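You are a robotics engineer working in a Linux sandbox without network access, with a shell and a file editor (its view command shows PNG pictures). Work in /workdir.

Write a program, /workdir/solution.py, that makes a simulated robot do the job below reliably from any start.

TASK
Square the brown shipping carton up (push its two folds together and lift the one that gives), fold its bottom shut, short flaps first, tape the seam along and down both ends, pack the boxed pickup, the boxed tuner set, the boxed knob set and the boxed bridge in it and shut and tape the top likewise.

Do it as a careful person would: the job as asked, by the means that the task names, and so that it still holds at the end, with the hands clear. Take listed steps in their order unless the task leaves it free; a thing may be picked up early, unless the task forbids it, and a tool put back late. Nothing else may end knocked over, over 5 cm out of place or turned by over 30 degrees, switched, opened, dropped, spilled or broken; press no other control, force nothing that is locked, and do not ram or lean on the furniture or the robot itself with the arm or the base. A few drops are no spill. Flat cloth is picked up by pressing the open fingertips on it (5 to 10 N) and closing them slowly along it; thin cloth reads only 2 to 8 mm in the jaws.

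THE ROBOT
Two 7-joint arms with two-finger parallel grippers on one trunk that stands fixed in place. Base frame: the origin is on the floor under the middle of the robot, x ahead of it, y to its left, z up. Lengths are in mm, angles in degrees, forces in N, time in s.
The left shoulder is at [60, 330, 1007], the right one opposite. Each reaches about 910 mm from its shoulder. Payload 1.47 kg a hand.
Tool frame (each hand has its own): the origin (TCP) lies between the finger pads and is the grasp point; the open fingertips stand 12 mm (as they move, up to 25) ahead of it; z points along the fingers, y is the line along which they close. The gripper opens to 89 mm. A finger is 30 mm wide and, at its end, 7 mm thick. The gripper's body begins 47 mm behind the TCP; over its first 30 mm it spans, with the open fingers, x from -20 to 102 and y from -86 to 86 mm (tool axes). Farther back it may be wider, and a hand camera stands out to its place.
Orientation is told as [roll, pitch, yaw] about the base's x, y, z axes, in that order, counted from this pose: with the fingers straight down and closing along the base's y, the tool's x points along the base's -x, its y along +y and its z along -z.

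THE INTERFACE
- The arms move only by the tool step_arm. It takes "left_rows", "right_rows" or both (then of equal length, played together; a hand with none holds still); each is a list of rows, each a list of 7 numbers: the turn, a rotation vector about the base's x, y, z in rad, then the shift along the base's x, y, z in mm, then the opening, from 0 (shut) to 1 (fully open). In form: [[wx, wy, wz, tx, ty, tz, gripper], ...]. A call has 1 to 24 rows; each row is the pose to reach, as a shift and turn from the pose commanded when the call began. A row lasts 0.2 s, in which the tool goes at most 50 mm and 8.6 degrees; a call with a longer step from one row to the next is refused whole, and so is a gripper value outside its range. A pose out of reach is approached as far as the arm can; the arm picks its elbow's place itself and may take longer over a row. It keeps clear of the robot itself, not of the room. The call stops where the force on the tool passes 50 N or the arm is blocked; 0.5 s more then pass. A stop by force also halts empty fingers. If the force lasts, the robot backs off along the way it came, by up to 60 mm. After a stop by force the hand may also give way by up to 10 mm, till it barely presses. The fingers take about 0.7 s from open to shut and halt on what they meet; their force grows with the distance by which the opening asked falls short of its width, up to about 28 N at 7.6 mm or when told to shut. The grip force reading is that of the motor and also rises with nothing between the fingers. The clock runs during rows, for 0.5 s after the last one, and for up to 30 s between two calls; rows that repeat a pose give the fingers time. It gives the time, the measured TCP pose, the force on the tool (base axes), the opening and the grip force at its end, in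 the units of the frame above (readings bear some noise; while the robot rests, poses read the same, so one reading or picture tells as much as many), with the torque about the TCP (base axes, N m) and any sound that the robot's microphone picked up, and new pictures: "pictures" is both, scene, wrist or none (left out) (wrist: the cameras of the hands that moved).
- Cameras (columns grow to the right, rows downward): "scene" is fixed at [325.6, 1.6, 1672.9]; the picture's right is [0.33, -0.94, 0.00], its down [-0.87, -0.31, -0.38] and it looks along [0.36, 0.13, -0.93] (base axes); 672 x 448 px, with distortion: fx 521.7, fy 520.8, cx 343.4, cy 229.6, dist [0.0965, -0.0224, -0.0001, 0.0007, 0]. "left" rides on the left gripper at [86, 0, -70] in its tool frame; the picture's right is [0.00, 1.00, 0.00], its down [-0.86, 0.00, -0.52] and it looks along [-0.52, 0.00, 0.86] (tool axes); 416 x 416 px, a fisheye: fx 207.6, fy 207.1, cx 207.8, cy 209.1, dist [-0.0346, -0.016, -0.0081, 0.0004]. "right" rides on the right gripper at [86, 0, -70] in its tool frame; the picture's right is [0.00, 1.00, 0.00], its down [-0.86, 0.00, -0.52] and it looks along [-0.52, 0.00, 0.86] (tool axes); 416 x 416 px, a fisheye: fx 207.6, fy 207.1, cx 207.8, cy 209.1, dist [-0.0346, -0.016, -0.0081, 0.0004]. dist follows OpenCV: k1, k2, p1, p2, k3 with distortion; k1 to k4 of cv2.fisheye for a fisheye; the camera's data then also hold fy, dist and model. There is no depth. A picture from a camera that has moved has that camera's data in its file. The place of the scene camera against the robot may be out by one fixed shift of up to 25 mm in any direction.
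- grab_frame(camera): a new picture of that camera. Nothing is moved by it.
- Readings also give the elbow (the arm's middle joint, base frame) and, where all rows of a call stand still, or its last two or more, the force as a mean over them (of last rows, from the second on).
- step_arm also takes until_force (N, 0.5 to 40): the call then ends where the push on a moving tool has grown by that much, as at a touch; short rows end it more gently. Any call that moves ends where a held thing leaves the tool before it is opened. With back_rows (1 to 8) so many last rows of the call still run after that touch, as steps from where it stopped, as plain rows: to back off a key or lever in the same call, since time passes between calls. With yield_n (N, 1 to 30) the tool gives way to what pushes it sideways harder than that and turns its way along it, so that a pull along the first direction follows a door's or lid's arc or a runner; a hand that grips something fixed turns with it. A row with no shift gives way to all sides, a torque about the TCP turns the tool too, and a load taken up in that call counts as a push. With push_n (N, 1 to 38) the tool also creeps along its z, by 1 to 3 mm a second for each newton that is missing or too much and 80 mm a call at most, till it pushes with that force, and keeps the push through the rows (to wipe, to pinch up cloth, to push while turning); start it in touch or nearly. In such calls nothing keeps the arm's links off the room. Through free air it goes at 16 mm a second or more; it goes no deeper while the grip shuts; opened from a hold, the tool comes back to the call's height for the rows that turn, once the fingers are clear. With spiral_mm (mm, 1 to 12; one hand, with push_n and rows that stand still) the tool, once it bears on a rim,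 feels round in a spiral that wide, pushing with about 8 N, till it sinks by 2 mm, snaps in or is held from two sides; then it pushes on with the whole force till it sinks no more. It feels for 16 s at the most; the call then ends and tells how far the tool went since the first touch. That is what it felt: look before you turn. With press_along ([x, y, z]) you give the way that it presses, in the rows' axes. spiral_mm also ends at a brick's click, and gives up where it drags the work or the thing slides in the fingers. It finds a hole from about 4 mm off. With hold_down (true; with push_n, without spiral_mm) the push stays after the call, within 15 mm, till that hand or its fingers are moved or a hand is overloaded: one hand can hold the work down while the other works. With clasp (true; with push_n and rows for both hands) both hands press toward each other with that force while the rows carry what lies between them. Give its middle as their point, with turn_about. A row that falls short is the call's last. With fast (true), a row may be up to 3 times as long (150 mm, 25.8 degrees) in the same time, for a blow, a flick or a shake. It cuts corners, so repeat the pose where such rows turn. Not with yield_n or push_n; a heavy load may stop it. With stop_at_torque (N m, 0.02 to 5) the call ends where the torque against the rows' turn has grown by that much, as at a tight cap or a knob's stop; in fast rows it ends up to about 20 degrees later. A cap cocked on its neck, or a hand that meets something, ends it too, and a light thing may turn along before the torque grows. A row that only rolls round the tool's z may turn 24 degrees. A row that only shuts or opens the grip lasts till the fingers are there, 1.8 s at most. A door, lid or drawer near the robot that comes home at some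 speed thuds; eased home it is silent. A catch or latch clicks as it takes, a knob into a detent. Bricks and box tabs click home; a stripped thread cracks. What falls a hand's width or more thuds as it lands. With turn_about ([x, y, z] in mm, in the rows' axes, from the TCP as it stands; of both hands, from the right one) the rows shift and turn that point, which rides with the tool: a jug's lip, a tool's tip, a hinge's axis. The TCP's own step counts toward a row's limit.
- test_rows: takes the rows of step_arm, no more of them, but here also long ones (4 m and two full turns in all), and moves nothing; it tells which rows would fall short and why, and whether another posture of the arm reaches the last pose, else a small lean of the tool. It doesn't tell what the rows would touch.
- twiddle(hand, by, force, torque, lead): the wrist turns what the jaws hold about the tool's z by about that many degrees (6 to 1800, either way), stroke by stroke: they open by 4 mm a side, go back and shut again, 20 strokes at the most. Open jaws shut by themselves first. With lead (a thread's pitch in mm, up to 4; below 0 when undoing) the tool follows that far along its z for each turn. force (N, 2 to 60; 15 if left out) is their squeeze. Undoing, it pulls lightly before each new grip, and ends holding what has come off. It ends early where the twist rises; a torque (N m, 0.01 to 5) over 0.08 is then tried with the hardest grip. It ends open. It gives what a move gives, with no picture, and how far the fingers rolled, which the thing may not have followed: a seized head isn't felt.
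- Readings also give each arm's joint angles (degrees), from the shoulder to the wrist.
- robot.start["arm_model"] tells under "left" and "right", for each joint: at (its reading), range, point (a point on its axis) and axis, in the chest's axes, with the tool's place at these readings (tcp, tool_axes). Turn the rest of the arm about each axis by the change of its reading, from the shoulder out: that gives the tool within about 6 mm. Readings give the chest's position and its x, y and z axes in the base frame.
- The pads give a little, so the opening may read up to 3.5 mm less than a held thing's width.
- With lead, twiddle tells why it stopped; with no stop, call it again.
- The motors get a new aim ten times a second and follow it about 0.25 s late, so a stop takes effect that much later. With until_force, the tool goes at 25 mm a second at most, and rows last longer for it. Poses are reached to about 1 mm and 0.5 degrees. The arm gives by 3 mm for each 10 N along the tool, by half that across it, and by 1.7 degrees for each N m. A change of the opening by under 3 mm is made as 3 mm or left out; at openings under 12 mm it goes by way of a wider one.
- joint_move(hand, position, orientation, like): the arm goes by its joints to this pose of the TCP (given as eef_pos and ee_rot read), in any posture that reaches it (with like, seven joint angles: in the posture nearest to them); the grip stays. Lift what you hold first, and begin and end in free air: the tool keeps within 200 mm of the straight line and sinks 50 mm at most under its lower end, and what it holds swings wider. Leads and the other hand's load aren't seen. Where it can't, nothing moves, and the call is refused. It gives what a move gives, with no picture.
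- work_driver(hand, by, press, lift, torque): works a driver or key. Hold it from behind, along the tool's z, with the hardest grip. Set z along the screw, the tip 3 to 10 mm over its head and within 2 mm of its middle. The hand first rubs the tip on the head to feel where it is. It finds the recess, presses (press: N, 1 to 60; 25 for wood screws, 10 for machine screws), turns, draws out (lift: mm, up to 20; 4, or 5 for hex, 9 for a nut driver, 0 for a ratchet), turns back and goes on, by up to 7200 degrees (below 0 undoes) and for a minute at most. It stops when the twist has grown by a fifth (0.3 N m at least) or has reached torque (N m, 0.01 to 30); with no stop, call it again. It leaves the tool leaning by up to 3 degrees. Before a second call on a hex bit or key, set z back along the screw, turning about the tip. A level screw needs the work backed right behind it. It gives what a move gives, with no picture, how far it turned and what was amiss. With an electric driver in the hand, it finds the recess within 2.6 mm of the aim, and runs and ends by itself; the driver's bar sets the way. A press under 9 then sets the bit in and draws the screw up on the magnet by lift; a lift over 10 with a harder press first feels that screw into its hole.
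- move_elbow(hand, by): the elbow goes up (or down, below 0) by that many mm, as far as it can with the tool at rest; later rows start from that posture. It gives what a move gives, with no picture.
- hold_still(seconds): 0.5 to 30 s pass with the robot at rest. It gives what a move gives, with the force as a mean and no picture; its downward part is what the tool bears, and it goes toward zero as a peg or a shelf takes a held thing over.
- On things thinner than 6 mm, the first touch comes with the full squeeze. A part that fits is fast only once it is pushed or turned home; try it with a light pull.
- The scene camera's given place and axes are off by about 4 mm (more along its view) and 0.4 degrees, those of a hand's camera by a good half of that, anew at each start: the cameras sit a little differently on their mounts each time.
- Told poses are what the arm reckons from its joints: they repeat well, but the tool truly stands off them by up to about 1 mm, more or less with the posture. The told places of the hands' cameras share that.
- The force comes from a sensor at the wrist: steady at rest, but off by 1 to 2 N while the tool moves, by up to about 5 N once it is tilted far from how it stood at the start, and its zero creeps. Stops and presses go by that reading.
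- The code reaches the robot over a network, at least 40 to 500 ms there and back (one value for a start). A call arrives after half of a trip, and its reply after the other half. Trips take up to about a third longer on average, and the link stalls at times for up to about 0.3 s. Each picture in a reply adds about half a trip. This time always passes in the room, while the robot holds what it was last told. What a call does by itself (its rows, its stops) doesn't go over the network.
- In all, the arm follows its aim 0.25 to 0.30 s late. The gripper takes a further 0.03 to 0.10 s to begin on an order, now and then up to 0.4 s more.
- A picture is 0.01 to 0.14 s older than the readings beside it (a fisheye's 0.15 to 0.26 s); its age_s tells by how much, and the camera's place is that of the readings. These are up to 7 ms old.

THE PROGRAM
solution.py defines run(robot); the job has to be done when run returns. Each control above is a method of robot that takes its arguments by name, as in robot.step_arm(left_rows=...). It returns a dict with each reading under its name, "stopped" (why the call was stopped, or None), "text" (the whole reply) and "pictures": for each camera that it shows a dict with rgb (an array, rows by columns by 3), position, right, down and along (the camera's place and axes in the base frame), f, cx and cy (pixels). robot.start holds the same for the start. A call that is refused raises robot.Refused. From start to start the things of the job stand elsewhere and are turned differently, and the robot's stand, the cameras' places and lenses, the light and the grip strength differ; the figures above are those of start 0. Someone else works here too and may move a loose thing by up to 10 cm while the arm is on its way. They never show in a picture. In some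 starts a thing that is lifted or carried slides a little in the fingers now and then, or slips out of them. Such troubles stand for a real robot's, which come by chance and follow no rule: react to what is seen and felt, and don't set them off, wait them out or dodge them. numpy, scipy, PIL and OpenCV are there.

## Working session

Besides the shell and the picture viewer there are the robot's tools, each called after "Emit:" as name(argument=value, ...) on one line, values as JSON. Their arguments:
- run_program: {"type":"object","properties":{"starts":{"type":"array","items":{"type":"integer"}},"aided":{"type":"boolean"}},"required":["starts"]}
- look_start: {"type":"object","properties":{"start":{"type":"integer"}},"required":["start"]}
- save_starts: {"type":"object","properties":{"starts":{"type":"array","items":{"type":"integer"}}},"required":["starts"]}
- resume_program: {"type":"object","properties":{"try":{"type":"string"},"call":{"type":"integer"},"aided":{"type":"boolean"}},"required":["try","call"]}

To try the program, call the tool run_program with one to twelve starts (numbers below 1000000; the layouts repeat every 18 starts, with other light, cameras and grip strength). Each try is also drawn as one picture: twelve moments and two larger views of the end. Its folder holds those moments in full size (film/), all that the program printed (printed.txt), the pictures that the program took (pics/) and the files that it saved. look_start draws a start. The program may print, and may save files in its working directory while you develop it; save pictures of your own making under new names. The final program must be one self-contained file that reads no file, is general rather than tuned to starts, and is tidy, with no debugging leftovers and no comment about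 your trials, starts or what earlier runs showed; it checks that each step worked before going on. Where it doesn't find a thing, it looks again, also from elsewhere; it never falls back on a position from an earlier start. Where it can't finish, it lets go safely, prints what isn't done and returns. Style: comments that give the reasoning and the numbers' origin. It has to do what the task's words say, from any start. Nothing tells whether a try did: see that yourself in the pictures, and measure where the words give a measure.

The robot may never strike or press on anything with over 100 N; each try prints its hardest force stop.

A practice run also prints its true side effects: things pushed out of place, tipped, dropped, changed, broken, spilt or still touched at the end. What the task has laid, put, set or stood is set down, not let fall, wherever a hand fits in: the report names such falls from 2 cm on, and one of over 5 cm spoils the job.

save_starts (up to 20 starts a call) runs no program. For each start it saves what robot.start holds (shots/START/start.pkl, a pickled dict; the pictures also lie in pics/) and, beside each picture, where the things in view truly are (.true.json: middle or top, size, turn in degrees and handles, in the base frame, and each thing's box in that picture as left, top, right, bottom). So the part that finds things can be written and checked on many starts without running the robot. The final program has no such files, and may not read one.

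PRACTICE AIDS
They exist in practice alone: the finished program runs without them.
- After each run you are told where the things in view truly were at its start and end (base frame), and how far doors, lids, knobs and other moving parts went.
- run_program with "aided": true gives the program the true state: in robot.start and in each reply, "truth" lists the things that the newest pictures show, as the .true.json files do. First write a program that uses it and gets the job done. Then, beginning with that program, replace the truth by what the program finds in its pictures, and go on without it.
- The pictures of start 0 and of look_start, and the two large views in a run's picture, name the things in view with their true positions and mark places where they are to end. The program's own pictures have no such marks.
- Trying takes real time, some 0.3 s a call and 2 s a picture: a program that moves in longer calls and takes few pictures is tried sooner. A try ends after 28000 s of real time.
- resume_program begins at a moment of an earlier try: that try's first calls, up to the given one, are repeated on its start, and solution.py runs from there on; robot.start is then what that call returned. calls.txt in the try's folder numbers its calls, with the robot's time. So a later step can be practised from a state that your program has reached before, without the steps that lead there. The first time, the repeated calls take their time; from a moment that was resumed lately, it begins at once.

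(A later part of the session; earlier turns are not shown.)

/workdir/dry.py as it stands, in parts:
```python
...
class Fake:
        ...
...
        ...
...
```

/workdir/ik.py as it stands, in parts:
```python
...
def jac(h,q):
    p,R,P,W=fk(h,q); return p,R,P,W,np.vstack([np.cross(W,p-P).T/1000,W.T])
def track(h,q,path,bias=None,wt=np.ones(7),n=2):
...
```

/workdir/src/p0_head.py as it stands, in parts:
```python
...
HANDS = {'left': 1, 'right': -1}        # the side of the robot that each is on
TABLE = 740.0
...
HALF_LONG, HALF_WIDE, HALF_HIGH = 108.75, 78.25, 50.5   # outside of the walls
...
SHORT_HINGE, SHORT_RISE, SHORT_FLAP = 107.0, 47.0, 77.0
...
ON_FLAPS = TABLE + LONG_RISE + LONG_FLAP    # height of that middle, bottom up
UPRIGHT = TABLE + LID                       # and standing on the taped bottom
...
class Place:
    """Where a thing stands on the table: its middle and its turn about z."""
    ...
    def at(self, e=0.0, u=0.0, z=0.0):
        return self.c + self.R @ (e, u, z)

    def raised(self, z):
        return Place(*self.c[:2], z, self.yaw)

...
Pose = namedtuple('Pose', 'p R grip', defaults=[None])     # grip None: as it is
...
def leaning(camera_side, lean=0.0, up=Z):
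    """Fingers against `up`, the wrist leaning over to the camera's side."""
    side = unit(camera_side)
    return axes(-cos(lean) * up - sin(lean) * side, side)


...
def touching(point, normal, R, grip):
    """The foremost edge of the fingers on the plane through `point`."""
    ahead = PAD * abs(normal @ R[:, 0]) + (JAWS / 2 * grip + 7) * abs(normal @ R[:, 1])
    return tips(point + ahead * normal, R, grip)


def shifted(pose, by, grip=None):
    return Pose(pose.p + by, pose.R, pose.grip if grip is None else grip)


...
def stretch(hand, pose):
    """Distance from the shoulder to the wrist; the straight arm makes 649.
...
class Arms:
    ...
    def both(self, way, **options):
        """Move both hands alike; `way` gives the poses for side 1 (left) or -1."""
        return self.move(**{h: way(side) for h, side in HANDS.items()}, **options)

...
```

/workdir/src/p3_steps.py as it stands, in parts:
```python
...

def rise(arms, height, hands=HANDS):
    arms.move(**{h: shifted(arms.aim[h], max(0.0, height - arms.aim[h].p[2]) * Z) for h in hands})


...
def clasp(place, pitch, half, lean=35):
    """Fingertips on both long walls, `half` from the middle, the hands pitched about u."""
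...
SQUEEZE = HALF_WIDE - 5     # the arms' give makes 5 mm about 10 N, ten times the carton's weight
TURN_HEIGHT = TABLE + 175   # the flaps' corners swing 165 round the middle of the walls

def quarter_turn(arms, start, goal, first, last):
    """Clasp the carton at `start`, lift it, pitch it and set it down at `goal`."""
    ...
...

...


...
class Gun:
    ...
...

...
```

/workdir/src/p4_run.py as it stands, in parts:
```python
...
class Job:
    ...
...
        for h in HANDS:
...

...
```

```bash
             (42, 18, 3, 7, 0, 0, 0), (60, 26, 2, 8, 4, 4, 15), (75, 33, 2, 9, 8, 8, 30), (90, 41, 2, 10, 12, 12, 50),
             (105, 50, 2, 10, 12, 12, 70), (120, 59, 2, 10, 12, 12, 90), (135, 68, 2, 10, 12, 12, 110),
             (137, 69, 2, 10, 12, 12, 110)], mm=20, degrees=4)
    through([(135, 76, 2, 10, 12, 22, 120), (126, 82, 2, 10, 12, 28, 125), (116, 87, 2, 10, 12, 32, 130)],
            mm=20, degrees=4)
    through([(108, 89, 2, 10, 12, 32, 130), (100, 90, 2, 10, 12, 32, 130), (95, 90, 2, 10, 12, 32, 130)],
            mm=20, degrees=4)
    # It would sag the way it came, so the hand on that side stays while the other moves up.
    free = 'right' if mirror == 1 else 'left'
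    arms.move(mm=4, **{free: shifted(arms.aim[free], -25 * u)})
    lying = Place(*(flat.c + 25 * u + HALF_LONG * Z), flat.yaw)
    steps = [(60, 10, 82, 100), (40, 20, 81, 100), (20, 32, 80, 95), (0, 45, 80, 90)]
    arms.both(lambda s: [clasp(lying.raised(lying.c[2] + up), -mirror * pitch, guard if s == mirror else other)(s)
                         for up, pitch, guard, other in steps], mm=20, degrees=5)
    quarter_turn(arms, lying, goal, -45 * mirror, 45 * mirror)


def turn_over(arms, carton, goal):
    """Two quarter turns, holding the walls 20 mm from their middle towards the open top.

    That keeps the hands above the gun and the boxes when the carton stands low.
    """
    def reach_in(place):
        arms.both(lambda s: [clasp(place.raised(place.c[2] + 40), -50, HALF_WIDE + 35)(s),
                             clasp(place, -50, HALF_WIDE + 12)(s)], mm=25)

    start = carton.raised(ON_FLAPS - 20)
    arms.both(lambda s: clasp(carton.raised(ON_FLAPS + 120), -30, HALF_WIDE + 50)(s))
    reach_in(start)
    lying = goal.raised(TABLE + HALF_LONG)
    quarter_turn(arms, start, lying, -50, 40)
    arms.both(lambda s: clasp(lying.raised(lying.c[2] + 40), -5, HALF_WIDE + 35)(s))
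    reach_in(lying)
    quarter_turn(arms, lying, goal.raised(UPRIGHT + 20), -50, 40)
    arms.both(lambda s: clasp(goal.raised(UPRIGHT + 190), 10, HALF_WIDE + 50)(s))


def on_flap(carton, out, hinge, rise_, angle, along):
    """A point on the outside of a flap bent in by `angle`, and the normal there."""
    normal = cos(angle) * out + sin(angle) * Z
    point = carton.c + hinge * out + rise_ * Z + along * (cos(angle) * Z - sin(angle) * out)
    return point + BOARD / 2 * normal, normal


def fold_short_flaps(arms, carton, starts, deepest):
    """Bend both short flaps in at once, so that their pushes cancel.

    They keep about half of a bend, so they go well past flat.
    """
    def pose(side, angle, along, off=0):
        out = -side * carton.e      # the left hand takes the near flap
        point, normal = on_flap(carton, out, SHORT_HINGE, SHORT_RISE, angle, along)
        return touching(point + off * normal, normal, leaning(carton.e, -30 if side == 1 else 15), 0.0)

    start = {1: starts[0], -1: starts[1]}
    arms.both(lambda s: [shifted(pose(s, 0, 130, 20), 70 * s * carton.u), pose(s, start[s], 110, 15),
                         pose(s, start[s], 60, 15)])
    shares = np.linspace(0, 1, 14)
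    arms.both(lambda s: [pose(s, start[s] + (deepest - start[s]) * k, 60) for k in shares], mm=12)
    # Back along the same arc: going straight up would drag the carton outward.
    arms.both(lambda s: [pose(s, angle, 60) for angle in np.linspace(deepest, 45, 6)] + [pose(s, 30, 120, 30)], mm=20)


def fold_long_flaps(arms, carton, starts):
    """Crease the long flaps one after the other while the short ones are held down."""
    def edge(side, angle, up):
        point, _ = on_flap(carton, side * carton.u, LONG_HINGE, LONG_RISE, angle, LONG_FLAP)
        return tips(point + up * Z, leaning(side * carton.u, 15 + max(0, angle) * 2 / 3), 0.7, edge=-4)

    def face(side, angle, along, off=0):
        point, normal = on_flap(carton, side * carton.u, LONG_HINGE, LONG_RISE, angle, along)
        return touching(point + off * normal, normal, leaning(side * carton.u, 45), 0.7)

    def crease(hand, start):
        # Pushed on its face, the flap would shove the light carton away. Pressed
        # on its top edge, it folds with little push to the side.
        side = HANDS[hand]
        angles = np.linspace(start, max(45, start), 12)
        arms.move(mm=12, **{hand: [edge(side, start, 6)] + [edge(side, angle, -3.5) for angle in angles]})
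        arms.move(mm=12, **{hand: [face(side, *step) for step in ((55, 66), (65, 60), (75, 56), (85, 54), (95, 54))]})

    def over_short_flaps(height):
        return tips(carton.at(0, 32, SHORT_RISE + height), leaning(carton.u), 1.0)

    arms.move(left=[over_short_flaps(130), over_short_flaps(60)],
              right=[edge(-1, starts[1], 60), edge(-1, starts[1], 20)])
    arms.move(mm=10, left=over_short_flaps(2))
    crease('right', starts[1])
    # The right flap now holds the short ones, and the right hand the carton.
    arms.move(left=[over_short_flaps(115), edge(1, starts[0], 40), edge(1, starts[0], 20)])
    crease('left', starts[0])
    arms.both(lambda s: [face(s, angle, 54) for angle in (75, 60, 45, 30)] + [face(s, 20, 90, 50)], mm=20)


def hold_shut(arms, carton):
    """The left hand holds both long flaps down at the near end, a finger on each.

    It leans away to the near left, which leaves the far half to the gun.
    """
    R = leaning(carton.u - carton.e, 45)

    def pose(height):
        return tips(carton.at(-60, 0, LID + height), R, 1.0, edge=PAD)

    arms.move(left=[pose(110), pose(65)])
    free = arms.force('left')
    arms.move(mm=10, left=pose(-4))
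    press(arms, 'left', Z, 11, free, 2)


# ------------------------------------------------------------------ the gun

# The gun's pitch: the angle from the seam ahead of it (towards the robot) up to
# its handle. The blade meets the surface under the roller from 47 degrees on
# where the roller runs down a wall, so it passes the near wall at less.
FAR_PITCH, NEAR_PITCH = 102, 35


def gun_pose(roller, e, pitch):
    """The pose of a gun that stands on edge with its roller's middle at `roller`."""
    x = cos(pitch) * e - sin(pitch) * Z
    R = axes(np.cross(Z, e), x)
    return Pose(roller - R @ ROLLER, R)


class Gun:
    """The tape gun in the right hand."""

    def __init__(self, arms, eyes, place):
        self.arms, self.eyes, self.place = arms, eyes, place
        self.lying = Pose(place.c, leaning(place.e))
        self.seat = Pose(2 * Z, np.eye(3))      # the gun's pose in the tool frame

    def hand(self, pose):
        R = pose.R @ self.seat.R.T
        return Pose(pose.p - R @ self.seat.p, R)

    def move(self, poses, **speed):
        self.arms.move(right=[self.hand(pose) for pose in poses], **speed)

    def rolling_up(self):
        """From lying to upright. Lifted flat, its weight would swing it down in the
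        jaws, so it is first rolled up on the table over the rim of its roller."""
        pivot = self.place.at(0, -ROLLER[1] - ROLLER_RADIUS, -GUN_HALF - 2)
        rolled = [Pose(pivot + turn(self.place.e, a) @ (self.lying.p - pivot), turn(self.place.e, a) @ self.lying.R)
                  for a in (5, 15, 25, 35, 45, 55, 70)]
        return rolled[:-1] + [Pose(rolled[-2].p + 30 * Z, rolled[-1].R),
                              gun_pose(self.place.at(150, -10, 90), self.place.e, 30)]

    def take(self):
        arms = self.arms
        grasp = shifted(self.hand(self.lying), 0, 0.55)
        arms.move(right=shifted(grasp, 55 * Z))
        if arms.move(mm=5, until=6, right=grasp):
            raise Trouble('the fingers came down on the gun')
        arms.grip('right', 0.0)
        if abs(arms.width('right') - 2 * HANDLE_HALF + 2) > 3:
            arms.grip('right', 0.55)
            raise Trouble('the jaws did not find the handle')
        arms.holding['right'] = 'gun'
        self.eyes.remember_gun()
        self.move(self.rolling_up(), mm=25, degrees=5)

    def put_back(self):
        self.seat = self.eyes.gun_seat()
        way = self.rolling_up()[::-1]
        self.move([shifted(way[0], 60 * Z), way[0]])
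        self.move(way[1:] + [self.lying], mm=20, degrees=5)
        self.arms.holding['right'] = None
        self.arms.grip('right', 0.55)
        self.arms.move(right=shifted(self.arms.aim['right'], 120 * Z))

    def tape(self, carton):
        """One strip: up the far wall, along the seam, down the near wall, cut."""
        arms, e = self.arms, carton.e
        error = np.zeros(3)     # what the roller felt: where the carton is, against where it was seen

        def roller(along, up, pitch, facing, force):
            """The roller on the carton at (along, up), where its surface is turned by
            `facing` from the far wall's (0) over the top's (90) to the near wall's (180)."""
            normal = cos(facing) * e + sin(facing) * Z
            pose = gun_pose(carton.at(along, 0, up) + ROLLER_RADIUS * normal + error, e, pitch)
            # Arm and grip give at the roller: 1.6 N/mm along the gun and 0.59 across
            # it, and the gun's own weight lowers it by up to 3 mm.
            x, y = pose.R[:, 0], pose.R[:, 1]
            return shifted(pose, -force * (x * (normal @ x) / 1.6 + y * (normal @ y) / 0.59) - 3 * cos(pitch) * y)

        def feel(facing, pitch, force):
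            normal = cos(facing) * e + sin(facing) * Z
            across = sin(pitch + facing) ** 2
            error[:] -= normal * press(arms, 'right', normal, force, free, 1 / (across / 0.59 + (1 - across) / 1.6))

        top, foot = LID, LID - 50
        self.move([gun_pose(carton.at(150, -120, top + 10), e, 75), gun_pose(carton.at(140, -20, top), e, 95)],
                  mm=30, degrees=6)
        self.seat = self.eyes.gun_seat()
        self.move([roller(HALF_LONG + 14, foot, FAR_PITCH, 0, 0)], mm=20)
        free = arms.force('right')
        self.move([roller(HALF_LONG, foot, FAR_PITCH, 0, 4.5)], mm=4)
        feel(0, FAR_PITCH, 4.5)
        self.move([roller(HALF_LONG, top - 2, 100, 0, 4.5)]
                  + [roller(HALF_LONG - 1, top, 100 - f / 3, f, 4.5 + f / 45) for f in range(15, 91, 15)]
                  + [roller(35, top, 64, 90, 6.5)], mm=8, degrees=4)
        if 'rip' not in arms.heard:
            raise Trouble('no tape came off the roll')
        feel(90, 64, 6.5)
        # The tape now holds the flaps. The left hand makes way for the gun and then
        # holds the carton behind it, on the seam, so that the roller can't turn it.
        held = arms.aim['left']
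        R = leaning(carton.u, 30)

        def behind(aside, height):
            return touching(carton.at(50, aside, top + height), Z, R, 0.6)

        arms.move(left=[shifted(held, 40 * Z + 20 * carton.u), shifted(held, 50 * Z + 110 * carton.u), behind(130, 50)])
        self.move([roller(-30, top, 52, 90, 6), roller(-90, top, 42, 90, 5.5)], mm=10, degrees=4)
        arms.move(left=[behind(8, 30), behind(8, 12)])
        unloaded = arms.force('left')
        arms.move(mm=5, left=behind(8, -6))
        press(arms, 'left', Z, 15, unloaded, 2.5)
        feel(90, 42, 5.5)
        self.move([roller(1 - HALF_LONG, top, 40 - (f - 90) / 18, f, 5) for f in range(90, 181, 15)]
                  + [roller(-HALF_LONG, top - 10, NEAR_PITCH, 180, 5)], mm=5, degrees=4)
        feel(180, NEAR_PITCH, 5)
        self.move([roller(-HALF_LONG, foot, NEAR_PITCH, 180, 5)], mm=6)
        for pitch in (48, 55, 60, 65):
            self.move([roller(-HALF_LONG, foot, pitch, 180, 5)], degrees=3)
            if 'snap' in arms.heard:
                break
        else:
            raise Trouble('the blade did not cut the tape')
        self.move([roller(-HALF_LONG - 20, foot, 55, 180, 0)], mm=6)
        self.move([roller(-HALF_LONG - 20, top + 50, 55, 180, 0), gun_pose(carton.at(20, -190, top + 70), e, 45)], mm=30)
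        arms.move(left=behind(60, 80))


# ------------------------------------------------------------------ the boxes

GRIP_DEPTH = 15     # any deeper, and the knuckles would come between the carton's rigid walls
OFF_MIDDLE = 8      # towards the camera: the hand's back then clears the carton's end
STACKS = {-1: -53.0, 1: 48.5}   # even gaps for a 90 and a 100 mm box in 210
CARRY_HEIGHT = 1000.0


def slide_box(arms, hand, first, last):
    """Press on a box's top and take it along."""
    arms.move(**{hand: arms.swing(hand, shifted(over(hand, first), 0)) + [shifted(first, 15 * Z)]})
    free = arms.force(hand)
    arms.move(mm=5, **{hand: shifted(first, -2 * Z)})
    press(arms, hand, Z, 6, free, 2.2)
    arms.move(mm=12, **{hand: shifted(arms.aim[hand], last.p - first.p)})
    arms.move(**{hand: [shifted(last, 20 * Z), over(hand, last)]})


def over(hand, pose, height=CARRY_HEIGHT):
    """High above a pose, drawn towards the shoulder as far as the reach needs."""
    home = -unit(from_shoulder(hand, pose.p) * (1, 1, 0))
    high = shifted(pose, (height - pose.p[2]) * Z)
    while stretch(hand, high) > 632:
        high = shifted(high, 5 * home)
    return high


def grasp_box(arms, hand, name, grasp):
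    wide = BOXES[name][0][1]
    arms.move(**{hand: shifted(grasp, 30 * Z)})
    if arms.move(mm=5, until=5, **{hand: grasp}):
        raise Trouble('the fingers came down on the ' + name)
    arms.grip(hand, (wide - 4) / JAWS)
    if arms.now[hand + '_grip_force'] < 10:
        arms.grip(hand, grasp.grip)
        raise Trouble('the jaws did not find the ' + name)
    arms.holding[hand] = name
    arms.move(mm=25, **{hand: [shifted(grasp, 60 * Z, arms.aim[hand].grip),
                               shifted(over(hand, grasp), 0, arms.aim[hand].grip)]})


def stack_pose(carton, name, level):
    """The hand's pose that sets a box on `level`, with the camera over the carton's middle."""
    (long, wide, high), end = BOXES[name]
    R = leaning(-end * carton.e)
    point = carton.at(STACKS[end] - end * OFF_MIDDLE)
    point[2] = level + high - GRIP_DEPTH
    return Pose(tips(point, R, wide / JAWS).p, R)


def set_box(arms, hand, name, seat):
    """Lower the box until it is borne, and let go."""
    arms.move(mm=20, **{hand: shifted(seat, (TABLE + 250 - seat.p[2]) * Z)})
    arms.move(mm=5, until=6, **{hand: shifted(seat, -12 * Z)})
    short = arms.pose(hand).p[2] - seat.p[2]
    if short > 14:
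        arms.move(mm=15, **{hand: over(hand, seat)})
        raise Trouble('the %s met something %.0f mm over its place' % (name, short))
    arms.holding[hand] = None
    arms.grip(hand, (BOXES[name][0][1] + 4) / JAWS)
    # Once the fingers are over the box they shut, which draws the knuckles in from the flaps.
    arms.move(mm=8, **{hand: shifted(arms.aim[hand], 24 * Z)})
    arms.move(mm=20, **{hand: shifted(over(hand, seat), 0, 0.3)})
E
cat > src/p1_truth.py <<'E'


# ---- dev only: eyes that use the truth, but take the pictures that real eyes would
import json
CN = 'brown shipping carton'


class Eyes:
    def __init__(self, robot, arms):
        self.robot, self.arms = robot, arms
        self.T = {}
        self.note(robot.start)
        self.ends = ('bottom', 'top')

    def note(self, o):
        tr = o.get('truth') or []
        if isinstance(tr, dict): tr = tr.get('things', [])
        for t in tr: self.T[t['name']] = t
        return tr

    def snap(self, tag, hands=HANDS, scene=False):
        for cam in list(hands) + ['scene'] * scene:
            o = self.robot.grab_frame(camera=cam); tr = self.note(o); c = o['pictures'][cam]
            self.n = getattr(self, 'n', 0) + 1
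            open('views.jsonl', 'a').write(json.dumps(dict(tag=tag, cam=cam, position=list(map(float, c['position'])), truth=tr,
                now={k: v for k, v in self.arms.now.items() if k.startswith(('left_', 'right_', 'time'))})) + '\n')

    def angles(self):
        return ' '.join(f"{n[22:].replace(' flap','').replace('bottom','B').replace('top','T').replace(' wall','W').replace(' ','')}={t['now']:.0f}"
                        for n, t in sorted(self.T.items()) if n.startswith(CN) and 'now' in t and abs(t['now']) >= 1.5 and 'back wall' not in n and 'right wall' not in n)

    def flat(self):
        self.snap('flat')
        t = self.T[CN + ' back wall']; v = -unit(t['axis']); u = np.cross(Z, v); c = np.array(t['pivot']) + 180 * u
        m = 1 if v[0] > 0 else -1
        return Place(c[0], c[1], TABLE, bearing(m * v)), m

    def gun(self, prior=None, snap=True):
        if snap: self.snap('gun', ['right'])
        t = self.T['red tape gun']; yaw = t['yaw']
        return Place(*(np.array(t['centre']) + turn(Z, yaw) @ (-42, -17, 0))[:2], TABLE + GUN_HALF, yaw)

    def box(self, name, prior=None, hands=()):
        self.snap('box ' + name, hands)
        t = self.T['boxed ' + name]
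        return Place(*t['centre'], t['yaw'])

    def bench(self):
        coil = self.T['wound copper coil']['centre']
        return Bench((coil[0] - 265, coil[1] - 175), coil[0] - 265 + 445, self.gun(snap=False), {n: self.box(n) for n in BOXES})

    def carton(self, prior, tag='', hands=HANDS):
        self.snap('carton ' + tag, hands)
        r = self.T[CN]; yaw = wrap(r['yaw'], 180); P = Place(0, 0, 0, yaw)
        ins = np.array(self.T[CN + ' inside']['top']); rc = np.array(r['centre'])
        c = rc + 76.5 * np.sign((ins - rc) @ P.u) * P.u
        W = [self.T[CN + ' ' + n + ' wall']['centre'] for n in ('left', 'right') if CN + ' ' + n + ' wall' in self.T]
        if len(W) == 2 and norm(np.mean(W, axis=0) - c) < 15: c = np.mean(W, axis=0)
        place = Place(c[0], c[1], prior.c[2], yaw); end = 'bottom' if prior.c[2] > 830 else 'top'
        F = {}
        for n in ('left', 'right', 'front', 'back'):
            t = self.T.get(f'{CN} {n} {end} flap')
            if t:
                d = (np.array(t['pivot']) - place.c) @ place.R
                F[('far' if d[0] > 0 else 'near') if abs(d[0]) > abs(d[1]) else ('left' if d[1] > 0 else 'right')] = t['now']
        print('  CARTON', tag, place, 'z', rc[2], 'tilt', r['tilt'], self.angles())
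        return place, {k: F.get(k, 0) for k in ('near', 'far', 'left', 'right')}

    def remember_gun(self):
        self.snap('gun held 0', ['right'])

    def gun_seat(self):
        self.snap('gun held', ['right'])
        t = self.T['red tape gun']; p, R = self.arms.pose('right')[:2]
        C = R.T @ (np.array(t['centre']) - p); H = R.T @ (np.array(t['handles'][0]) - p)
        d = math.degrees(math.atan2((C - H)[2], (C - H)[0])); Rg = turn(Y, -d); pg = C - Rg @ (42, C[1], 0)
        print('  SEAT', pg.round(1), round(d, 1))
        return Pose(pg, Rg)


_send = Arms._send
def _logged(self, rows, until):
    try:
        return _send(self, rows, until)
    finally:
        import sys
        f = sys._getframe(1)
        while f.f_code.co_name in ('move', 'both', 'grip', 'through', '_restore', '<lambda>'): f = f.f_back
        o = self.now; j = lambda v, n=0: ' '.join(f'{x:.{n}f}' for x in v)
        s = f"{o['time']:.1f} {f.f_code.co_name}:{f.f_lineno}"
        for h in rows[0]: s += f" |{h[0]} {j(o[h + '_eef_pos'])} F {j(o[h + '_ft_force'], 1)} w{o[h + '_grip_width']:.0f}/{o[h + '_grip_force']:.0f} q {j(o[h + '_joint angles'])}"
        open('moves.txt', 'a').write(s + ' ' + str(o.get('heard') or '') + ' ' + (o['stopped'] or '')[:75] + '\n')
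Arms._send = _logged
E
cat > src/p4_run.py <<'E'


# ------------------------------------------------------------------ the job

class Job:
    def __init__(self, robot):
        self.arms = Arms(robot)
        self.eyes = Eyes(robot, self.arms)
        self.bench = self.carton = self.flaps = None

    def survey(self):
        for hand, side in HANDS.items():
            self.arms.joint_move(hand, Pose(np.array([520, 200 * side, 1060.0]), leaning(side * Y)),
                                 [20, 5, 0, 110, 0, 65, 110])
        self.flat, self.mirror = self.eyes.flat()
        self.bench = self.eyes.bench()

    def look_pose(self, side):
        return Pose(self.carton.at(0, 100 * side, 215), leaning(side * self.carton.u, 25), 1.0)

    def look(self, tag):
        arms = self.arms
        rise(arms, self.carton.c[2] + 170)
        arms.move(**{h: arms.swing(h, self.look_pose(side)) for h, side in HANDS.items()})
        for h in HANDS:
            arms.elbow_up(h)
        self.carton, self.flaps = self.eyes.carton(self.carton, tag)

    def set_up(self):
        goal = self.bench.squaring_place(self.flat)
        print('flat', self.flat, '->', goal)
        if goal.off(self.flat) > 1:
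            slide_flat(self.arms, self.flat, goal)
            self.flat = goal
        self.arms.both(lambda s: Pose(self.flat.at(0, 110 * s, 200), leaning(s * self.flat.u), 1.0))
        self.flat, self.mirror = self.eyes.flat()
        self.carton = self.site = self.bench.standing_place()
        print('flat', self.flat, 'site', self.site)
        square_up(self.arms, self.flat, self.mirror, self.site)
        self.arms.both(lambda s: clasp(self.site.raised(ON_FLAPS + 130), 10 * self.mirror, HALF_WIDE + 50)(s))

    def shut(self):
        self.look('open')
        fold_short_flaps(self.arms, self.carton, (self.flaps['near'], self.flaps['far']), 125 if self.carton.c[2] > 830 else 114)
        self.look('short')
        fold_long_flaps(self.arms, self.carton, (self.flaps['left'], self.flaps['right']))

    def tape(self):
        arms = self.arms
        self.look('long')
        hold_shut(arms, self.carton)
        self.carton, self.flaps = self.eyes.carton(self.carton, 'held')
        place = self.bench.gun
        arms.move(right=[Pose(place.at(30, 0, 250), leaning(place.e - place.u), 0.55), Pose(place.at(30, 0, 150), leaning(place.e), 0.55)])
        arms.elbow_up('right')
        self.bench.gun = self.eyes.gun(place)
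        gun = Gun(arms, self.eyes, self.bench.gun)
        gun.take()
        gun.tape(self.carton)
        gun.put_back()
        self.look('taped')
        self.eyes.snap('end', (), True)

    def flip(self):
        self.look('flip')
        turn_over(self.arms, self.carton, self.site)
        self.carton = self.site.raised(UPRIGHT)

    def pack(self):
        arms, bench = self.arms, self.bench
        level = {1: FLOOR, -1: FLOOR}
        for name, (size, end) in BOXES.items():
            self.look('pack')
            for attempt in range(3):
                bench.boxes[name] = self.eyes.box(name)
                plan = bench.pick(name, bench.boxes[name], self.carton)
                print(name, bench.boxes[name], plan and (round(plan[0]), plan[1]))
                if plan and plan[0] > 4:
                    break
                pull = bench.pull(name, self.carton)
                if not pull:
                    raise Trouble('no way to grasp the ' + name)
                print('  pull', pull[0], pull[1].p.round(), pull[2].p.round())
                self.park(pull[0])
                slide_box(arms, *pull)
                self.eyes.box(name, hands=[pull[0]])
                self.look('pack')
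            _, hand, grasp = plan
            self.park(hand)
            arms.move(**{hand: arms.swing(hand, over(hand, grasp)) + [over(hand, grasp, TABLE + 150)]})
            self.eyes.box(name, hands=[hand])
            grasp_box(arms, hand, name, grasp)
            del bench.boxes[name]
            seat = stack_pose(self.carton, name, level[end])
            arms.move(**{hand: arms.swing(hand, over(hand, seat))})
            self.eyes.carton(self.carton, 'carry')
            set_box(arms, hand, name, seat)
            self.eyes.snap('packed ' + name, [hand])
            print('  ', {k: v for k, v in self.eyes.T['boxed ' + name].items() if k in ('centre', 'yaw', 'tilt')})
            level[end] += size[2]

    def park(self, busy):
        """The other hand makes room, and keeps the carton in view."""
        hand = 'left' if busy == 'right' else 'right'
        side = HANDS[hand]
        self.arms.move(**{hand: Pose(self.carton.at(-60, 230 * side, 230), leaning(side * self.carton.u, 20), 1.0)})


def run(robot):
    job = Job(robot)
    try:
        for i, step in enumerate((job.survey, job.set_up, job.shut, job.tape, job.flip, job.pack, job.shut, job.tape)):
            print('==', step.__name__, job.arms.now['time'])
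            step()
    except Trouble as t:
        print('TROUBLE', t, job.arms.now['time'])
        job.eyes.snap('trouble', scene=True); print(job.eyes.angles())
E
cat > dry.py <<'E'
"""kinematic dry run of solution.py with nominal eyes"""
import sys, importlib.util, numpy as np, math, os
import ik, lay
from scipy.spatial.transform import Rotation as Rot
spec=importlib.util.spec_from_file_location('sol','solution.py'); S=importlib.util.module_from_spec(spec); spec.loader.exec_module(S)
H=('left','right'); D=np.diag([-1.,1,-1])
class Fake:
    class Refused(Exception): pass
    def __init__(s):
        s.q={'left':np.radians([73.8,-21.9,-61.1,114.5,-19.6,77.2,-160.9]),'right':np.radians([46.2,-15.1,-8.1,115.7,-2.1,79.2,-141.1])}
        s.cmd={h:ik.fk(h,s.q[h])[:2] for h in H}; s.g={h:1 for h in H}; s.t=0; s.start=s.o(); s.worst={}; s.calls=0
    def o(s):
        o=dict(time=s.t,stopped=None,text='heard: rip snap',heard='rip snap')
        for h in H:
            p,R=s.cmd[h]
            o.update({h+'_eef_pos':p,h+'_ee_rot':Rot.from_matrix(R@D).as_euler('xyz',degrees=True),h+'_ft_force':[0,0,0],h+'_grip_width':max(22,89*s.g[h]),h+'_grip_force':20,h+'_joint angles':np.degrees(s.q[h])})
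        return o
    def where(s):
        f=sys._getframe(2)
        while f.f_code.co_name in ('move','both','grip','through','_restore','_send','_logged','<lambda>','rise'): f=f.f_back
        return f'{f.f_code.co_name}:{f.f_lineno}'
    def step_arm(s,until_force=None,**kw):
        w=s.where(); s.calls+=1; c0=dict(s.cmd); n=len(next(iter(kw.values())))
        for i in range(n):
            for h in H:
                if h+'_rows' not in kw: continue
                r=kw[h+'_rows'][i]; p,R=c0[h][0]+r[3:6],Rot.from_rotvec(r[:3]).as_matrix()@c0[h][1]
                assert np.linalg.norm(p-s.cmd[h][0])<=50 and np.degrees(np.linalg.norm(ik.rv(R@s.cmd[h][1].T)))<8.6 and 0<=r[6]<=1,(w,r)
                q=ik.track(h,s.q[h],[(p,R)],n=1); err=np.linalg.norm(ik.fk(h,q)[0]-p); jump=np.degrees(np.abs(q-s.q[h]).max())
                Q=np.degrees(q); m=np.minimum(Q-np.degrees(ik.LO),np.degrees(ik.HI)-Q); m[3]=min(m[3],Q[3]-15)
                if m.min()<6 or err>1 or jump>25:
                    k=(w,h[0]); v=(round(m.min()),f'j{m.argmin()+1}',round(err),round(jump),Q.round().astype(int).tolist())
                    if k not in s.worst or v<s.worst[k]: s.worst[k]=v
                s.q[h]=q; s.cmd[h]=p,R; s.g[h]=r[6]
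            if i%2==0:
                P=[S.hand_outline(S.Pose(*s.cmd[h],s.g[h])) for h in H]; d=np.linalg.norm(P[0][:,None]-P[1],axis=2).min()
                if d<35: s.worst[(w,'hands')]=min(s.worst.get((w,'hands'),(99,)),(round(d),))
        s.t+=.5+.2*n
        return s.o()
    def joint_move(s,hand,position,orientation,like):
        p,R=np.array(position),Rot.from_euler('xyz',orientation,degrees=True).as_matrix()@D
        s.q[hand]=ik.track(hand,np.radians(like),[(p,R)],n=6); s.cmd[hand]=p,R; s.t+=2
        return s.o()
    def grab_frame(s,camera): return dict(pictures={camera:dict(position=[0,0,0])})
def go(n):
    T=lay.layout(n)
    import json; extra=json.load(open('extra.json')).get(str(n),{}) if os.path.exists('extra.json') else {}
    T={**extra,**T}
    if 'wound copper coil' not in T or 'red tape gun' not in T or any('boxed '+k not in T for k in S.BOXES): print(n,'incomplete'); return
    class E(S.Eyes):
        def snap(s,*a,**k): s.T=T
        def carton(s,prior,*a,**k): return prior,dict(near=0,far=0,left=0,right=0)
        def gun_seat(s): return S.Pose(2*S.Z,np.eye(3))
        def flat(s):
            f,m=E0.flat(s); return getattr(s,'moved',f),m
    E0=S.Eyes; S.Eyes=E; S.press=lambda *a,**k:0.
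    sf,sb=S.slide_flat,S.slide_box
    def slide_flat(arms,flat,goal): sf(arms,flat,goal); E.moved=goal
    def slide_box(arms,hand,a,b):
        sb(arms,hand,a,b); k=min(S.BOXES,key=lambda k:np.linalg.norm(np.array(T['boxed '+k]['centre'])-a.p)); T['boxed '+k]['centre']=np.array(T['boxed '+k]['centre'])+b.p-a.p
    S.slide_flat,S.slide_box=slide_flat,slide_box
    r=Fake(); print('#### start',n)
    S.print=lambda *a:(None if a[0] in('==','  ') else print('   ',*a))
    S.run(r); S.Eyes=E0; S.slide_flat,S.slide_box=sf,sb
    print('    time',round(r.t),'calls',r.calls)
    for k,v in r.worst.items(): print('    !',*k,*v)
if __name__=='__main__':
    os.makedirs('tmp/dry',exist_ok=True)
    S.Arms._send=S._send
    for n in map(int,sys.argv[1:]): go(n)
E
cat > mka.sh <<'E'
#!/bin/bash
cd /workdir; ./mk.sh src/p0_head.py src/p1_truth.py src/p2_plan.py src/p3_steps.py src/p4_run.py "$@"
E
chmod +x mka.sh; ./mka.sh; time python3 dry.py 13
```

```text
built
#### start 13
    flat (475, 20) turned -5 -> (475, 20) turned -5
    flat (475, 20) turned -5 site (450, 80) turned -5
    pickup (668, 209) turned -90 (53, 'left')
    tuner set (670, 69) turned -102 (28, 'left')
    knob set (658, -58) turned 115 (37, 'right')
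    bridge (736, -169) turned 46 (17, 'right')
    time 419 calls 185
    ! quarter_turn:604 r -3733 j2 0 4 [41, -3849, 44, -426, 14, 140, 145]
    ! fold_short_flaps:696 r -3814 j2 92 48 [37, -3930, -7, -282, 11, 85, 30]
    ! fold_short_flaps:699 r -6280 j3 129 73 [5623, -4028, -6455, -340, -1642, -566, -1754]
    ! fold_short_flaps:699 hands 22
    ! fold_short_flaps:701 r -6287 j3 21 18 [5618, -4029, -6462, -346, -1627, -584, -1753]
    ! fold_short_flaps:701 hands 22
    ! look:962 r -6287 j3 33 6 [5616, -4024, -6462, -355, -1627, -588, -1753]
    ! look:963 r -6287 j3 26 8 [5613, -4019, -6462, -362, -1623, -591, -1745]
    ! fold_long_flaps:725 r -3773 j2 0 2 [73, -3889, 51, -425, -68, -233, 112]
    ! fold_long_flaps:725 hands 27
    ! crease:719 r -3766 j2 0 1 [75, -3882, 52, -427, -69, -235, 111]
    ! crease:719 hands 23
    ! crease:720 r -3760 j2 0 1 [84, -3876, 69, -447, -48, -255, 105]
    ! crease:720 hands 18
    ! fold_long_flaps:730 hands 27
    ! fold_long_flaps:732 r -3769 j2 0 2 [77, -3885, 61, -449, -54, -240, 102]
    ! fold_long_flaps:732 hands 32
    ! tape:993 r -3752 j2 0 9 [32, -3868, 12, -429, 12, 144, 129]
    ! take:793 r -3727 j2 0 6 [-15, -3843, -19, -440, 26, 139, 14]
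    ! take:794 r -3714 j2 0 1 [-18, -3830, -22, -448, 23, 133, 14]
    ! take:796 r -3706 j2 0 0 [-20, -3822, -25, -449, 20, 126, 12]
    ! take:802 r -3710 j2 0 7 [-13, -3826, 31, -429, 83, 130, 55]
    ! tape:834 r -3728 j2 0 5 [20, -3844, 9, -414, 73, 75, 124]
    ! tape:837 r -3728 j2 0 1 [20, -3844, 9, -413, 73, 75, 124]
    ! tape:839 r -3725 j2 0 1 [22, -3841, 10, -411, 74, 73, 124]
    ! tape:841 r -3727 j2 0 1 [22, -3843, 8, -416, 72, 73, 128]
    ! tape:856 r -3704 j2 0 2 [29, -3820, -1, -454, 64, 66, 113]
    ! tape:862 r -3680 j2 0 1 [40, -3796, -16, -478, 40, 49, 107]
    ! tape:865 r -3669 j2 0 1 [44, -3785, -21, -480, 34, 40, 100]
    ! tape:867 r -3670 j2 0 3 [40, -3786, -17, -478, 43, 42, 105]
    ! tape:872 r -3672 j2 0 5 [41, -3788, -18, -479, 41, 43, 115]
    ! tape:873 r -3701 j2 0 4 [10, -3817, 15, -475, 83, 96, 105]
    ! put_back:807 r -3717 j2 0 9 [-12, -3833, 32, -429, 84, 130, 62]
    ! put_back:808 r -3710 j2 0 6 [-14, -3826, 31, -428, 81, 132, 49]
    ! put_back:810 r -3706 j2 0 0 [-19, -3822, -24, -449, 19, 126, 12]
    ! put_back:811 r -3726 j2 0 7 [-15, -3842, -17, -444, 25, 142, 15]
    ! turn_over:668 r -3744 j2 0 11 [38, -3860, 12, -442, 7, 138, 133]
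    ! reach_in:664 r -3703 j2 0 6 [43, -3819, 22, -466, 13, 115, 121]
    ! quarter_turn:601 r -3666 j2 0 1 [54, -3782, 13, -472, -4, 55, 120]
    ! quarter_turn:604 l 22 j4 0 35 [64, -33, -46, 159, 60, 8, 29]
    ! quarter_turn:606 r -3723 j2 0 0 [38, -3839, 39, -428, 23, 135, 143]
    ! quarter_turn:607 r -3721 j2 0 1 [36, -3837, 40, -430, 23, 138, 140]
    ! turn_over:672 r -3719 j2 0 5 [37, -3835, 37, -436, 22, 136, 138]
    ! turn_over:675 r -3735 j2 0 4 [38, -3851, 30, -445, 10, 143, 132]
    ! park:1045 r -3743 j2 0 6 [33, -3859, 16, -455, 4, 162, 127]
    ! pack:1029 r -3771 j2 0 9 [23, -3887, -22, -366, 23, 113, -90]
    ! grasp_box:906 r -3749 j2 0 4 [18, -3865, -22, -386, 23, 109, -86]
    ! grasp_box:907 r -3741 j2 0 1 [18, -3857, -23, -390, 23, 104, -86]
    ! grasp_box:909 r -3739 j2 0 0 [18, -3855, -23, -390, 23, 102, -86]
    ! grasp_box:914 r -3771 j2 0 6 [23, -3887, -22, -366, 23, 113, -90]
    ! pack:1034 r -3768 j2 0 7 [23, -3884, -21, -373, 23, 116, -94]
    ! set_box:929 r -3758 j2 0 2 [33, -3874, -24, -396, 30, 126, -125]
    ! set_box:930 r -3757 j2 0 1 [33, -3873, -24, -397, 30, 126, -125]
    ! set_box:936 r -3732 j2 0 0 [29, -3848, -27, -411, 28, 114, -123]
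    ! set_box:938 r -3735 j2 0 1 [29, -3851, -27, -410, 28, 116, -123]
    ! set_box:939 r -3760 j2 0 3 [33, -3876, -24, -395, 30, 127, -125]
real	0m4.584s
user	0m4.172s
sys	0m0.194s
```

```bash
cd /workdir; python3 - <<'E'
import re
s=open('dry.py').read()
s=s.replace("q=ik.track(h,s.q[h],[(p,R)],n=1); err","st=S.stretch(h,S.Pose(p,R))\n                if st>636: s.worst[(w,h[0],'stretch')]=max(s.worst.get((w,h[0],'stretch'),(0,)),(round(st),))\n                q=track(h,s.q[h],p,R); err")
s=s.replace("class Fake:","""def track(h,q,p,R):
    for k in range(12):
        p0,R0,P,W,J=ik.jac(h,q); e=np.r_[(p-p0)/1000,ik.rv(R@R0.T)]
        if np.abs(e).max()<2e-4: break
        dq=J.T@np.linalg.solve(J@J.T+1e-4*np.eye(6),e); dq*=min(1,.06/np.abs(dq).max()); q=np.clip(q+dq,np.maximum(ik.LO,[-9,-9,-9,.4,-9,-9,-9]),ik.HI)
    return q
class Fake:""")
s=s.replace("m[3]=min(m[3],Q[3]-15)","m[3]=min(m[3],Q[3]-25)")
s=s.replace("                s.q[h]=q; s.cmd","                if os.environ.get('V','~') in w: print(w,h[0],p.round(),Q.round(),round(st),round(err))\n                s.q[h]=q; s.cmd")
open('dry.py','w').write(s)
E
python3 dry.py 13; V=quarter_turn:604 python3 dry.py 13 | grep 'turn:604 r' | head -24
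```

```text
#### start 13
    flat (475, 20) turned -5 -> (475, 20) turned -5
    flat (475, 20) turned -5 site (450, 80) turned -5
    pickup (668, 209) turned -90 (53, 'left')
    tuner set (670, 69) turned -102 (28, 'left')
    knob set (658, -58) turned 115 (37, 'right')
    bridge (736, -169) turned 46 (17, 'right')
    time 413 calls 185
    ! quarter_turn:604 r 37 j4 0 26 [27, -9, 12, 144, 77, 11, 53]
    ! fold_short_flaps:696 r stretch 704
    ! fold_short_flaps:696 r -2 j4 2 23 [28, 58, -2, 23, 10, 112, 35]
    ! fold_short_flaps:699 r stretch 680
    ! fold_short_flaps:699 r -2 j4 0 0 [33, 58, 12, 23, 0, 110, 45]
    ! fold_short_flaps:699 hands 22
    ! fold_short_flaps:701 hands 22
    ! fold_short_flaps:701 r stretch 673
    ! fold_short_flaps:701 r -2 j4 3 17 [33, 56, 13, 23, 0, 113, 47]
    ! look:962 r stretch 673
    ! look:962 r -2 j4 24 0 [33, 53, 14, 23, 0, 115, 47]
    ! look:963 r stretch 658
    ! look:963 r -2 j4 10 7 [31, 53, 16, 23, 0, 115, 54]
    ! fold_long_flaps:725 hands 27
    ! crease:719 hands 23
    ! crease:720 hands 18
    ! fold_long_flaps:730 hands 27
    ! fold_long_flaps:732 hands 32
quarter_turn:604 r [463. -52. 872.] [ 14.   2.  21. 141. 165.  17. -50.] 251 0
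quarter_turn:604 r [463. -52. 888.] [ 14.  -1.  21. 140. 163.  15. -46.] 248 0
quarter_turn:604 r [463. -52. 905.] [ 15.  -3.  21. 140. 159.  12. -42.] 246 0
quarter_turn:604 r [463. -52. 921.] [ 16.  -5.  21. 139. 155.  10. -36.] 245 0
quarter_turn:604 r [462. -49. 928.] [ 23.  -5.  17. 138. 133.   5.  -9.] 254 0
quarter_turn:604 r [461. -47. 935.] [ 29.  -7.  13. 142. 102.   6.  26.] 267 0
quarter_turn:604 r [460. -45. 941.] [ 27.  -9.  12. 144.  77.  11.  53.] 282 0
quarter_turn:604 r [459. -43. 946.] [ 24. -10.  12. 143.  63.  18.  68.] 299 0
quarter_turn:604 r [458. -40. 950.] [ 22.  -9.  11. 141.  55.  25.  77.] 318 0
quarter_turn:604 r [457. -38. 952.] [ 20.  -8.  11. 137.  51.  32.  83.] 336 0
quarter_turn:604 r [456. -36. 954.] [ 19.  -6.  10. 134.  48.  39.  87.] 355 0
quarter_turn:604 r [455. -34. 954.] [ 18.  -3.   9. 130.  46.  46.  91.] 373 0
quarter_turn:604 r [454. -32. 952.] [ 17.  -0.   8. 127.  46.  52.  94.] 390 0
quarter_turn:604 r [453. -29. 950.] [ 16.   3.   7. 123.  45.  58.  97.] 406 0
quarter_turn:604 r [452. -27. 946.] [ 16.   7.   7. 119.  45.  63.  99.] 422 0
quarter_turn:604 r [451. -25. 941.] [ 15.  10.   6. 116.  46.  68. 101.] 436 0
quarter_turn:604 r [450. -23. 935.] [ 14.  14.   6. 112.  46.  73. 104.] 450 0
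quarter_turn:604 r [449. -20. 928.] [ 13.  19.   6. 109.  47.  78. 106.] 463 0
quarter_turn:604 r [448. -18. 921.] [ 13.  23.   6. 106.  48.  82. 108.] 475 0
quarter_turn:604 r [448. -18. 903.] [ 13.  24.   6. 106.  48.  81. 107.] 473 0
quarter_turn:604 r [448. -18. 884.] [ 13.  26.   6. 107.  48.  79. 105.] 471 0
quarter_turn:604 r [435. -17. 869.] [ 94.  30. -58. 158. -13. -56. 146.] 249 0
quarter_turn:604 r [435. -17. 886.] [ 98.  25. -62. 159. -13. -52. 143.] 245 0
quarter_turn:604 r [435. -17. 904.] [103.  19. -67. 160. -12. -48. 139.] 241 0
```

```bash
cd /workdir; python3 - <<'E'
s=open('src/p3_steps.py').read()
a=s.index('def fold_short_flaps'); b=s.index('def fold_long_flaps')
s=s[:a]+'''def fold_short_flaps(arms, carton, starts, deepest):
    """Bend in one short flap and then the other, the free hand backing the light carton.

    They keep about half of a bend, so they go well past flat.
    """
    # The far end goes to the nearer arm. Both lean back, for reach and to miss each other.
    hands = {1: 'left', -1: 'right'} if carton.c[1] > 0 else {1: 'right', -1: 'left'}
    folding = {1: leaning(carton.e, -15), -1: leaning(carton.e, -25)}
    backing = {1: leaning(carton.e, -8), -1: leaning(carton.e, -45)}

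    def flap(end, angle, along, off=0):
        point, normal = on_flap(carton, end * carton.e, SHORT_HINGE, SHORT_RISE, angle, along)
        return touching(point + off * normal, normal, folding[end], 0.0)

    def wall(end, off, up=0):
        return touching(carton.at(end * (HALF_LONG + off), 0, 30 + up), end * carton.e, backing[end], 0.0)

    def aside(end, pose):
        return shifted(pose, 110 * HANDS[hands[end]] * carton.u)

    def fold(end):
        start = starts[end]
        way = [flap(end, a, 62) for a in np.linspace(start, max(60, start), 8)]
        arms.move(mm=12, **{hands[end]: way})
        # From here on the push is mostly downward. The way back follows the same arc,
        # because going straight up would drag the carton along.
        way = [flap(end, a, 62 - (a - 60) / 10) for a in np.linspace(max(60, start), deepest, 8)]
        arms.move(mm=12, **{hands[end]: way + way[-1:] * 3, hands[-end]: wall(-end, 30)})
        arms.move(mm=20, **{hands[end]: way[::-2] + [flap(end, 40, 62), flap(end, 10, 80, 10)]})

    first = flap(1, starts[1], 62, 18)
    arms.move(**{hands[1]: [aside(1, flap(1, 0, 115, 20)), shifted(first, 25 * Z), first],
                 hands[-1]: [aside(-1, wall(-1, 50, 130)), wall(-1, 30, 30), wall(-1, 12)]})
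    arms.move(mm=6, **{hands[-1]: wall(-1, 1)})
    fold(1)
    arms.move(mm=25, **{hands[1]: [wall(1, 18, 50), wall(1, 12)],
                        hands[-1]: [flap(-1, 0, 40, 35), flap(-1, starts[-1], 62, 15)]})
    arms.move(mm=6, **{hands[1]: wall(1, 2)})
    fold(-1)
    arms.move(**{hands[end]: aside(end, flap(end, 0, 115, 20)) for end in (1, -1)})


'''+s[b:]
s=s.replace("""    steps = [(60, 10, 82, 100), (40, 20, 81, 100), (20, 32, 80, 95), (0, 45, 80, 90)]
    arms.both(lambda s: [clasp(lying.raised(lying.c[2] + up), -mirror * pitch, guard if s == mirror else other)(s)
                         for up, pitch, guard, other in steps], mm=20, degrees=5)
    quarter_turn(arms, lying, goal, -45 * mirror, 45 * mirror)""","""    first, last = PITCHES[::mirror]
    steps = [(60, 0.2, 82, 100), (40, 0.45, 81, 100), (20, 0.7, 80, 95), (0, 1, 80, 90)]
    arms.both(lambda s: [clasp(lying.raised(lying.c[2] + up), share * first, guard if s == mirror else other)(s)
                         for up, share, guard, other in steps], mm=20, degrees=5)
    quarter_turn(arms, lying, goal, first, last)""")
s=s.replace("""TURN_HEIGHT =""","""PITCHES = (-25, 65)         # further back, the hands would come in line with the forearms
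TURN_HEIGHT =""")
a=s.index('    def reach_in(place):'); b=s.index('def on_flap')
s=s[:a]+'''    last, first = PITCHES
    lying = Place(*goal.at(-30)[:2], TABLE + HALF_LONG, goal.yaw)
    for start, end in ((carton.raised(ON_FLAPS - 20), lying), (lying, goal.raised(UPRIGHT + 20))):
        arms.both(lambda s: [clasp(start.raised(start.c[2] + 70), 20, HALF_WIDE + 40)(s),
                             clasp(start, first, HALF_WIDE + 12)(s)], mm=25)
        quarter_turn(arms, start, end, first, last)


'''+s[b:]
open('src/p3_steps.py','w').write(s)
s=open('src/p4_run.py').read()
s=s.replace("(self.flaps['near'], self.flaps['far'])","{-1: self.flaps['near'], 1: self.flaps['far']}")
s=s.replace("        self.arms.both(lambda s: clasp(self.site.raised(ON_FLAPS + 130), 10 * self.mirror, HALF_WIDE + 50)(s))\n","")
s=s.replace("        rise(arms, self.carton.c[2] + 170)\n","        arms.move(**{h: over(h, arms.aim[h], max(arms.aim[h].p[2], self.carton.c[2] + 165)) for h in HANDS})\n")
s=s.replace("        self.look('flip')\n","")
open('src/p4_run.py','w').write(s)
s=open('src/p3_steps.py').read()
a=s.index('def rise('); b=s.index('def slide_flat')
s=s[:a]+s[b:]
open('src/p3_steps.py','w').write(s)
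E
./mka.sh; sed -i 's/if d<35/if d<16/' dry.py; python3 dry.py 13 0 2 3 4 16
```

```text
built
#### start 13
    flat (475, 20) turned -5 -> (475, 20) turned -5
    flat (475, 20) turned -5 site (450, 80) turned -5
    pickup (668, 209) turned -90 (53, 'left')
    tuner set (670, 69) turned -102 (28, 'left')
    knob set (658, -58) turned 115 (37, 'right')
    bridge (736, -169) turned 46 (17, 'right')
    time 443 calls 195
    ! turn_over:664 r 33 j4 0 36 [49, -5, -7, 148, 92, 12, 43]
#### start 0
    flat (615, 45) turned -0 -> (555, 45) turned 0
    flat (555, 45) turned 0 site (550, 20) turned -5
    pickup (758, 323) turned 79 (45, 'left')
    tuner set (822, 186) turned -99 None
      pull left [816. 187. 802.] [801. 213. 802.]
    tuner set (807, 212) turned -99 (36, 'left')
    knob set (638, 279) turned 81 (66, 'left')
    bridge (824, -74) turned 12 None
      pull right [814. -77. 797.] [754. -77. 797.]
    bridge (764, -74) turned 12 (25, 'right')
    time 479 calls 213
    ! quarter_turn:601 l stretch 657
    ! quarter_turn:601 l -2 j4 7 2 [-6, 84, 59, 23, 0, 127, 140]
    ! quarter_turn:603 l stretch 657
    ! quarter_turn:603 l -2 j4 7 0 [-5, 86, 57, 23, 0, 126, 138]
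    ! quarter_turn:604 l stretch 658
    ! quarter_turn:604 l -2 j4 8 0 [-6, 86, 55, 23, 0, 127, 136]
    ! look:976 l stretch 649
    ! look:976 l -2 j4 0 3 [-8, 83, 56, 23, 1, 130, 138]
    ! turn_over:664 l stretch 658
    ! turn_over:664 l -2 j4 52 19 [0, 88, 21, 23, 30, 132, 130]
    ! quarter_turn:598 l stretch 658
    ! quarter_turn:598 l -2 j4 8 0 [-5, 87, 55, 23, 0, 125, 135]
#### start 2
    flat (487, -192) turned 8 -> (467, -172) turned -2
    flat (467, -172) turned -2 site (530, -80) turned 0
    pickup (536, 107) turned -160 (23, 'left')
    tuner set (686, 133) turned -130 (33, 'left')
    knob set (726, -194) turned 38 (23, 'right')
    bridge (756, -336) turned -128 (-1, 'right')
      pull right [ 742. -336.  797.] [ 719. -317.  797.]
    bridge (733, -317) turned -128 (22, 'right')
    time 476 calls 210
    ! hold_shut:759 l 0 j7 0 4 [18, -1, 28, 133, 1, 2, 175]
    ! hold_shut:761 l 0 j7 0 2 [41, 20, 5, 137, 5, -22, 175]
    ! tape:869 l 0 j7 0 4 [38, 15, 7, 139, 4, -19, 175]
#### start 3
    flat (393, 84) turned -12 -> (393, 84) turned -12
    flat (393, 84) turned -12 site (400, 120) turned -5
    pickup (625, 246) turned -153 (8, 'left')
    tuner set (688, 113) turned 88 (-47, 'left')
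    TROUBLE no way to grasp the tuner set 222.8000000000001
    
    time 223 calls 96
    ! square_up:651 r 1 j5 3 41 [9, 1, 38, 137, 174, 0, -34]
    ! quarter_turn:598 r 0 j5 8 8 [14, 2, 32, 137, 175, 1, -42]
    ! quarter_turn:601 r 0 j5 0 5 [-8, 77, 73, 65, 175, -78, -24]
    ! quarter_turn:603 r 2 j5 0 0 [-5, 87, 73, 58, 173, -81, -25]
    ! quarter_turn:604 r 2 j5 0 1 [-7, 87, 72, 61, 173, -81, -26]
    ! look:976 r 0 j5 0 3 [-12, 80, 76, 67, 175, -82, -21]
    ! look:977 r 3 j5 0 4 [-10, 71, 86, 63, 172, -86, -11]
#### start 4
    flat (558, 98) turned 8 -> (478, 58) turned 3
    flat (478, 58) turned 3 site (500, 30) turned -5
    pickup (758, 165) turned -164 (28, 'left')
    tuner set (781, -78) turned -122 (21, 'right')
    knob set (564, -168) turned 90 (30, 'right')
    bridge (670, -233) turned -12 (33, 'right')
    time 467 calls 203
    ! turn_over:664 r 35 j4 0 26 [32, -3, -3, 146, 82, 20, 43]
#### start 16
    flat (630, -177) turned -4 -> (580, -177) turned 1
    flat (580, -177) turned 1 site (550, -100) turned -5
    pickup (678, 92) turned -100 (71, 'left')
    tuner set (801, -31) turned -91 None
      pull left [788. -25. 798.] [742.  14. 798.]
    tuner set (755, 8) turned -91 (24, 'left')
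    knob set (812, -165) turned -103 None
      pull right [ 806. -166.  798.] [ 791. -140.  798.]
    knob set (797, -139) turned -103 (43, 'right')
    bridge (777, -304) turned -92 (33, 'right')
    time 471 calls 213
    ! slide_flat:569 l stretch 637
    ! quarter_turn:601 l stretch 674
    ! quarter_turn:601 l -2 j4 11 4 [4, 81, 62, 23, 0, 117, 144]
    ! quarter_turn:603 l stretch 674
    ! quarter_turn:603 l -2 j4 25 0 [4, 87, 61, 23, 0, 117, 144]
    ! quarter_turn:604 l stretch 673
    ! quarter_turn:604 l -2 j4 21 1 [2, 87, 60, 23, 0, 119, 142]
    ! look:976 l stretch 659
    ! look:976 l -2 j4 1 3 [1, 82, 63, 23, 1, 122, 147]
    ! turn_over:664 l stretch 672
    ! turn_over:664 l -2 j4 22 24 [8, 83, 33, 23, 21, 117, 132]
    ! quarter_turn:598 l stretch 675
    ! quarter_turn:598 l -2 j4 24 0 [4, 89, 59, 23, 0, 117, 142]
    ! pack:1046 l stretch 653
    ! pack:1046 l -2 j4 1 7 [32, 58, 3, 23, -3, 99, -30]
    ! set_box:943 l stretch 651
    ! set_box:943 l -2 j4 5 18 [36, 60, 16, 23, -14, 98, -143]
    ! set_box:944 l stretch 649
    ! set_box:944 l -2 j4 1 1 [36, 60, 14, 23, -13, 98, -143]
```

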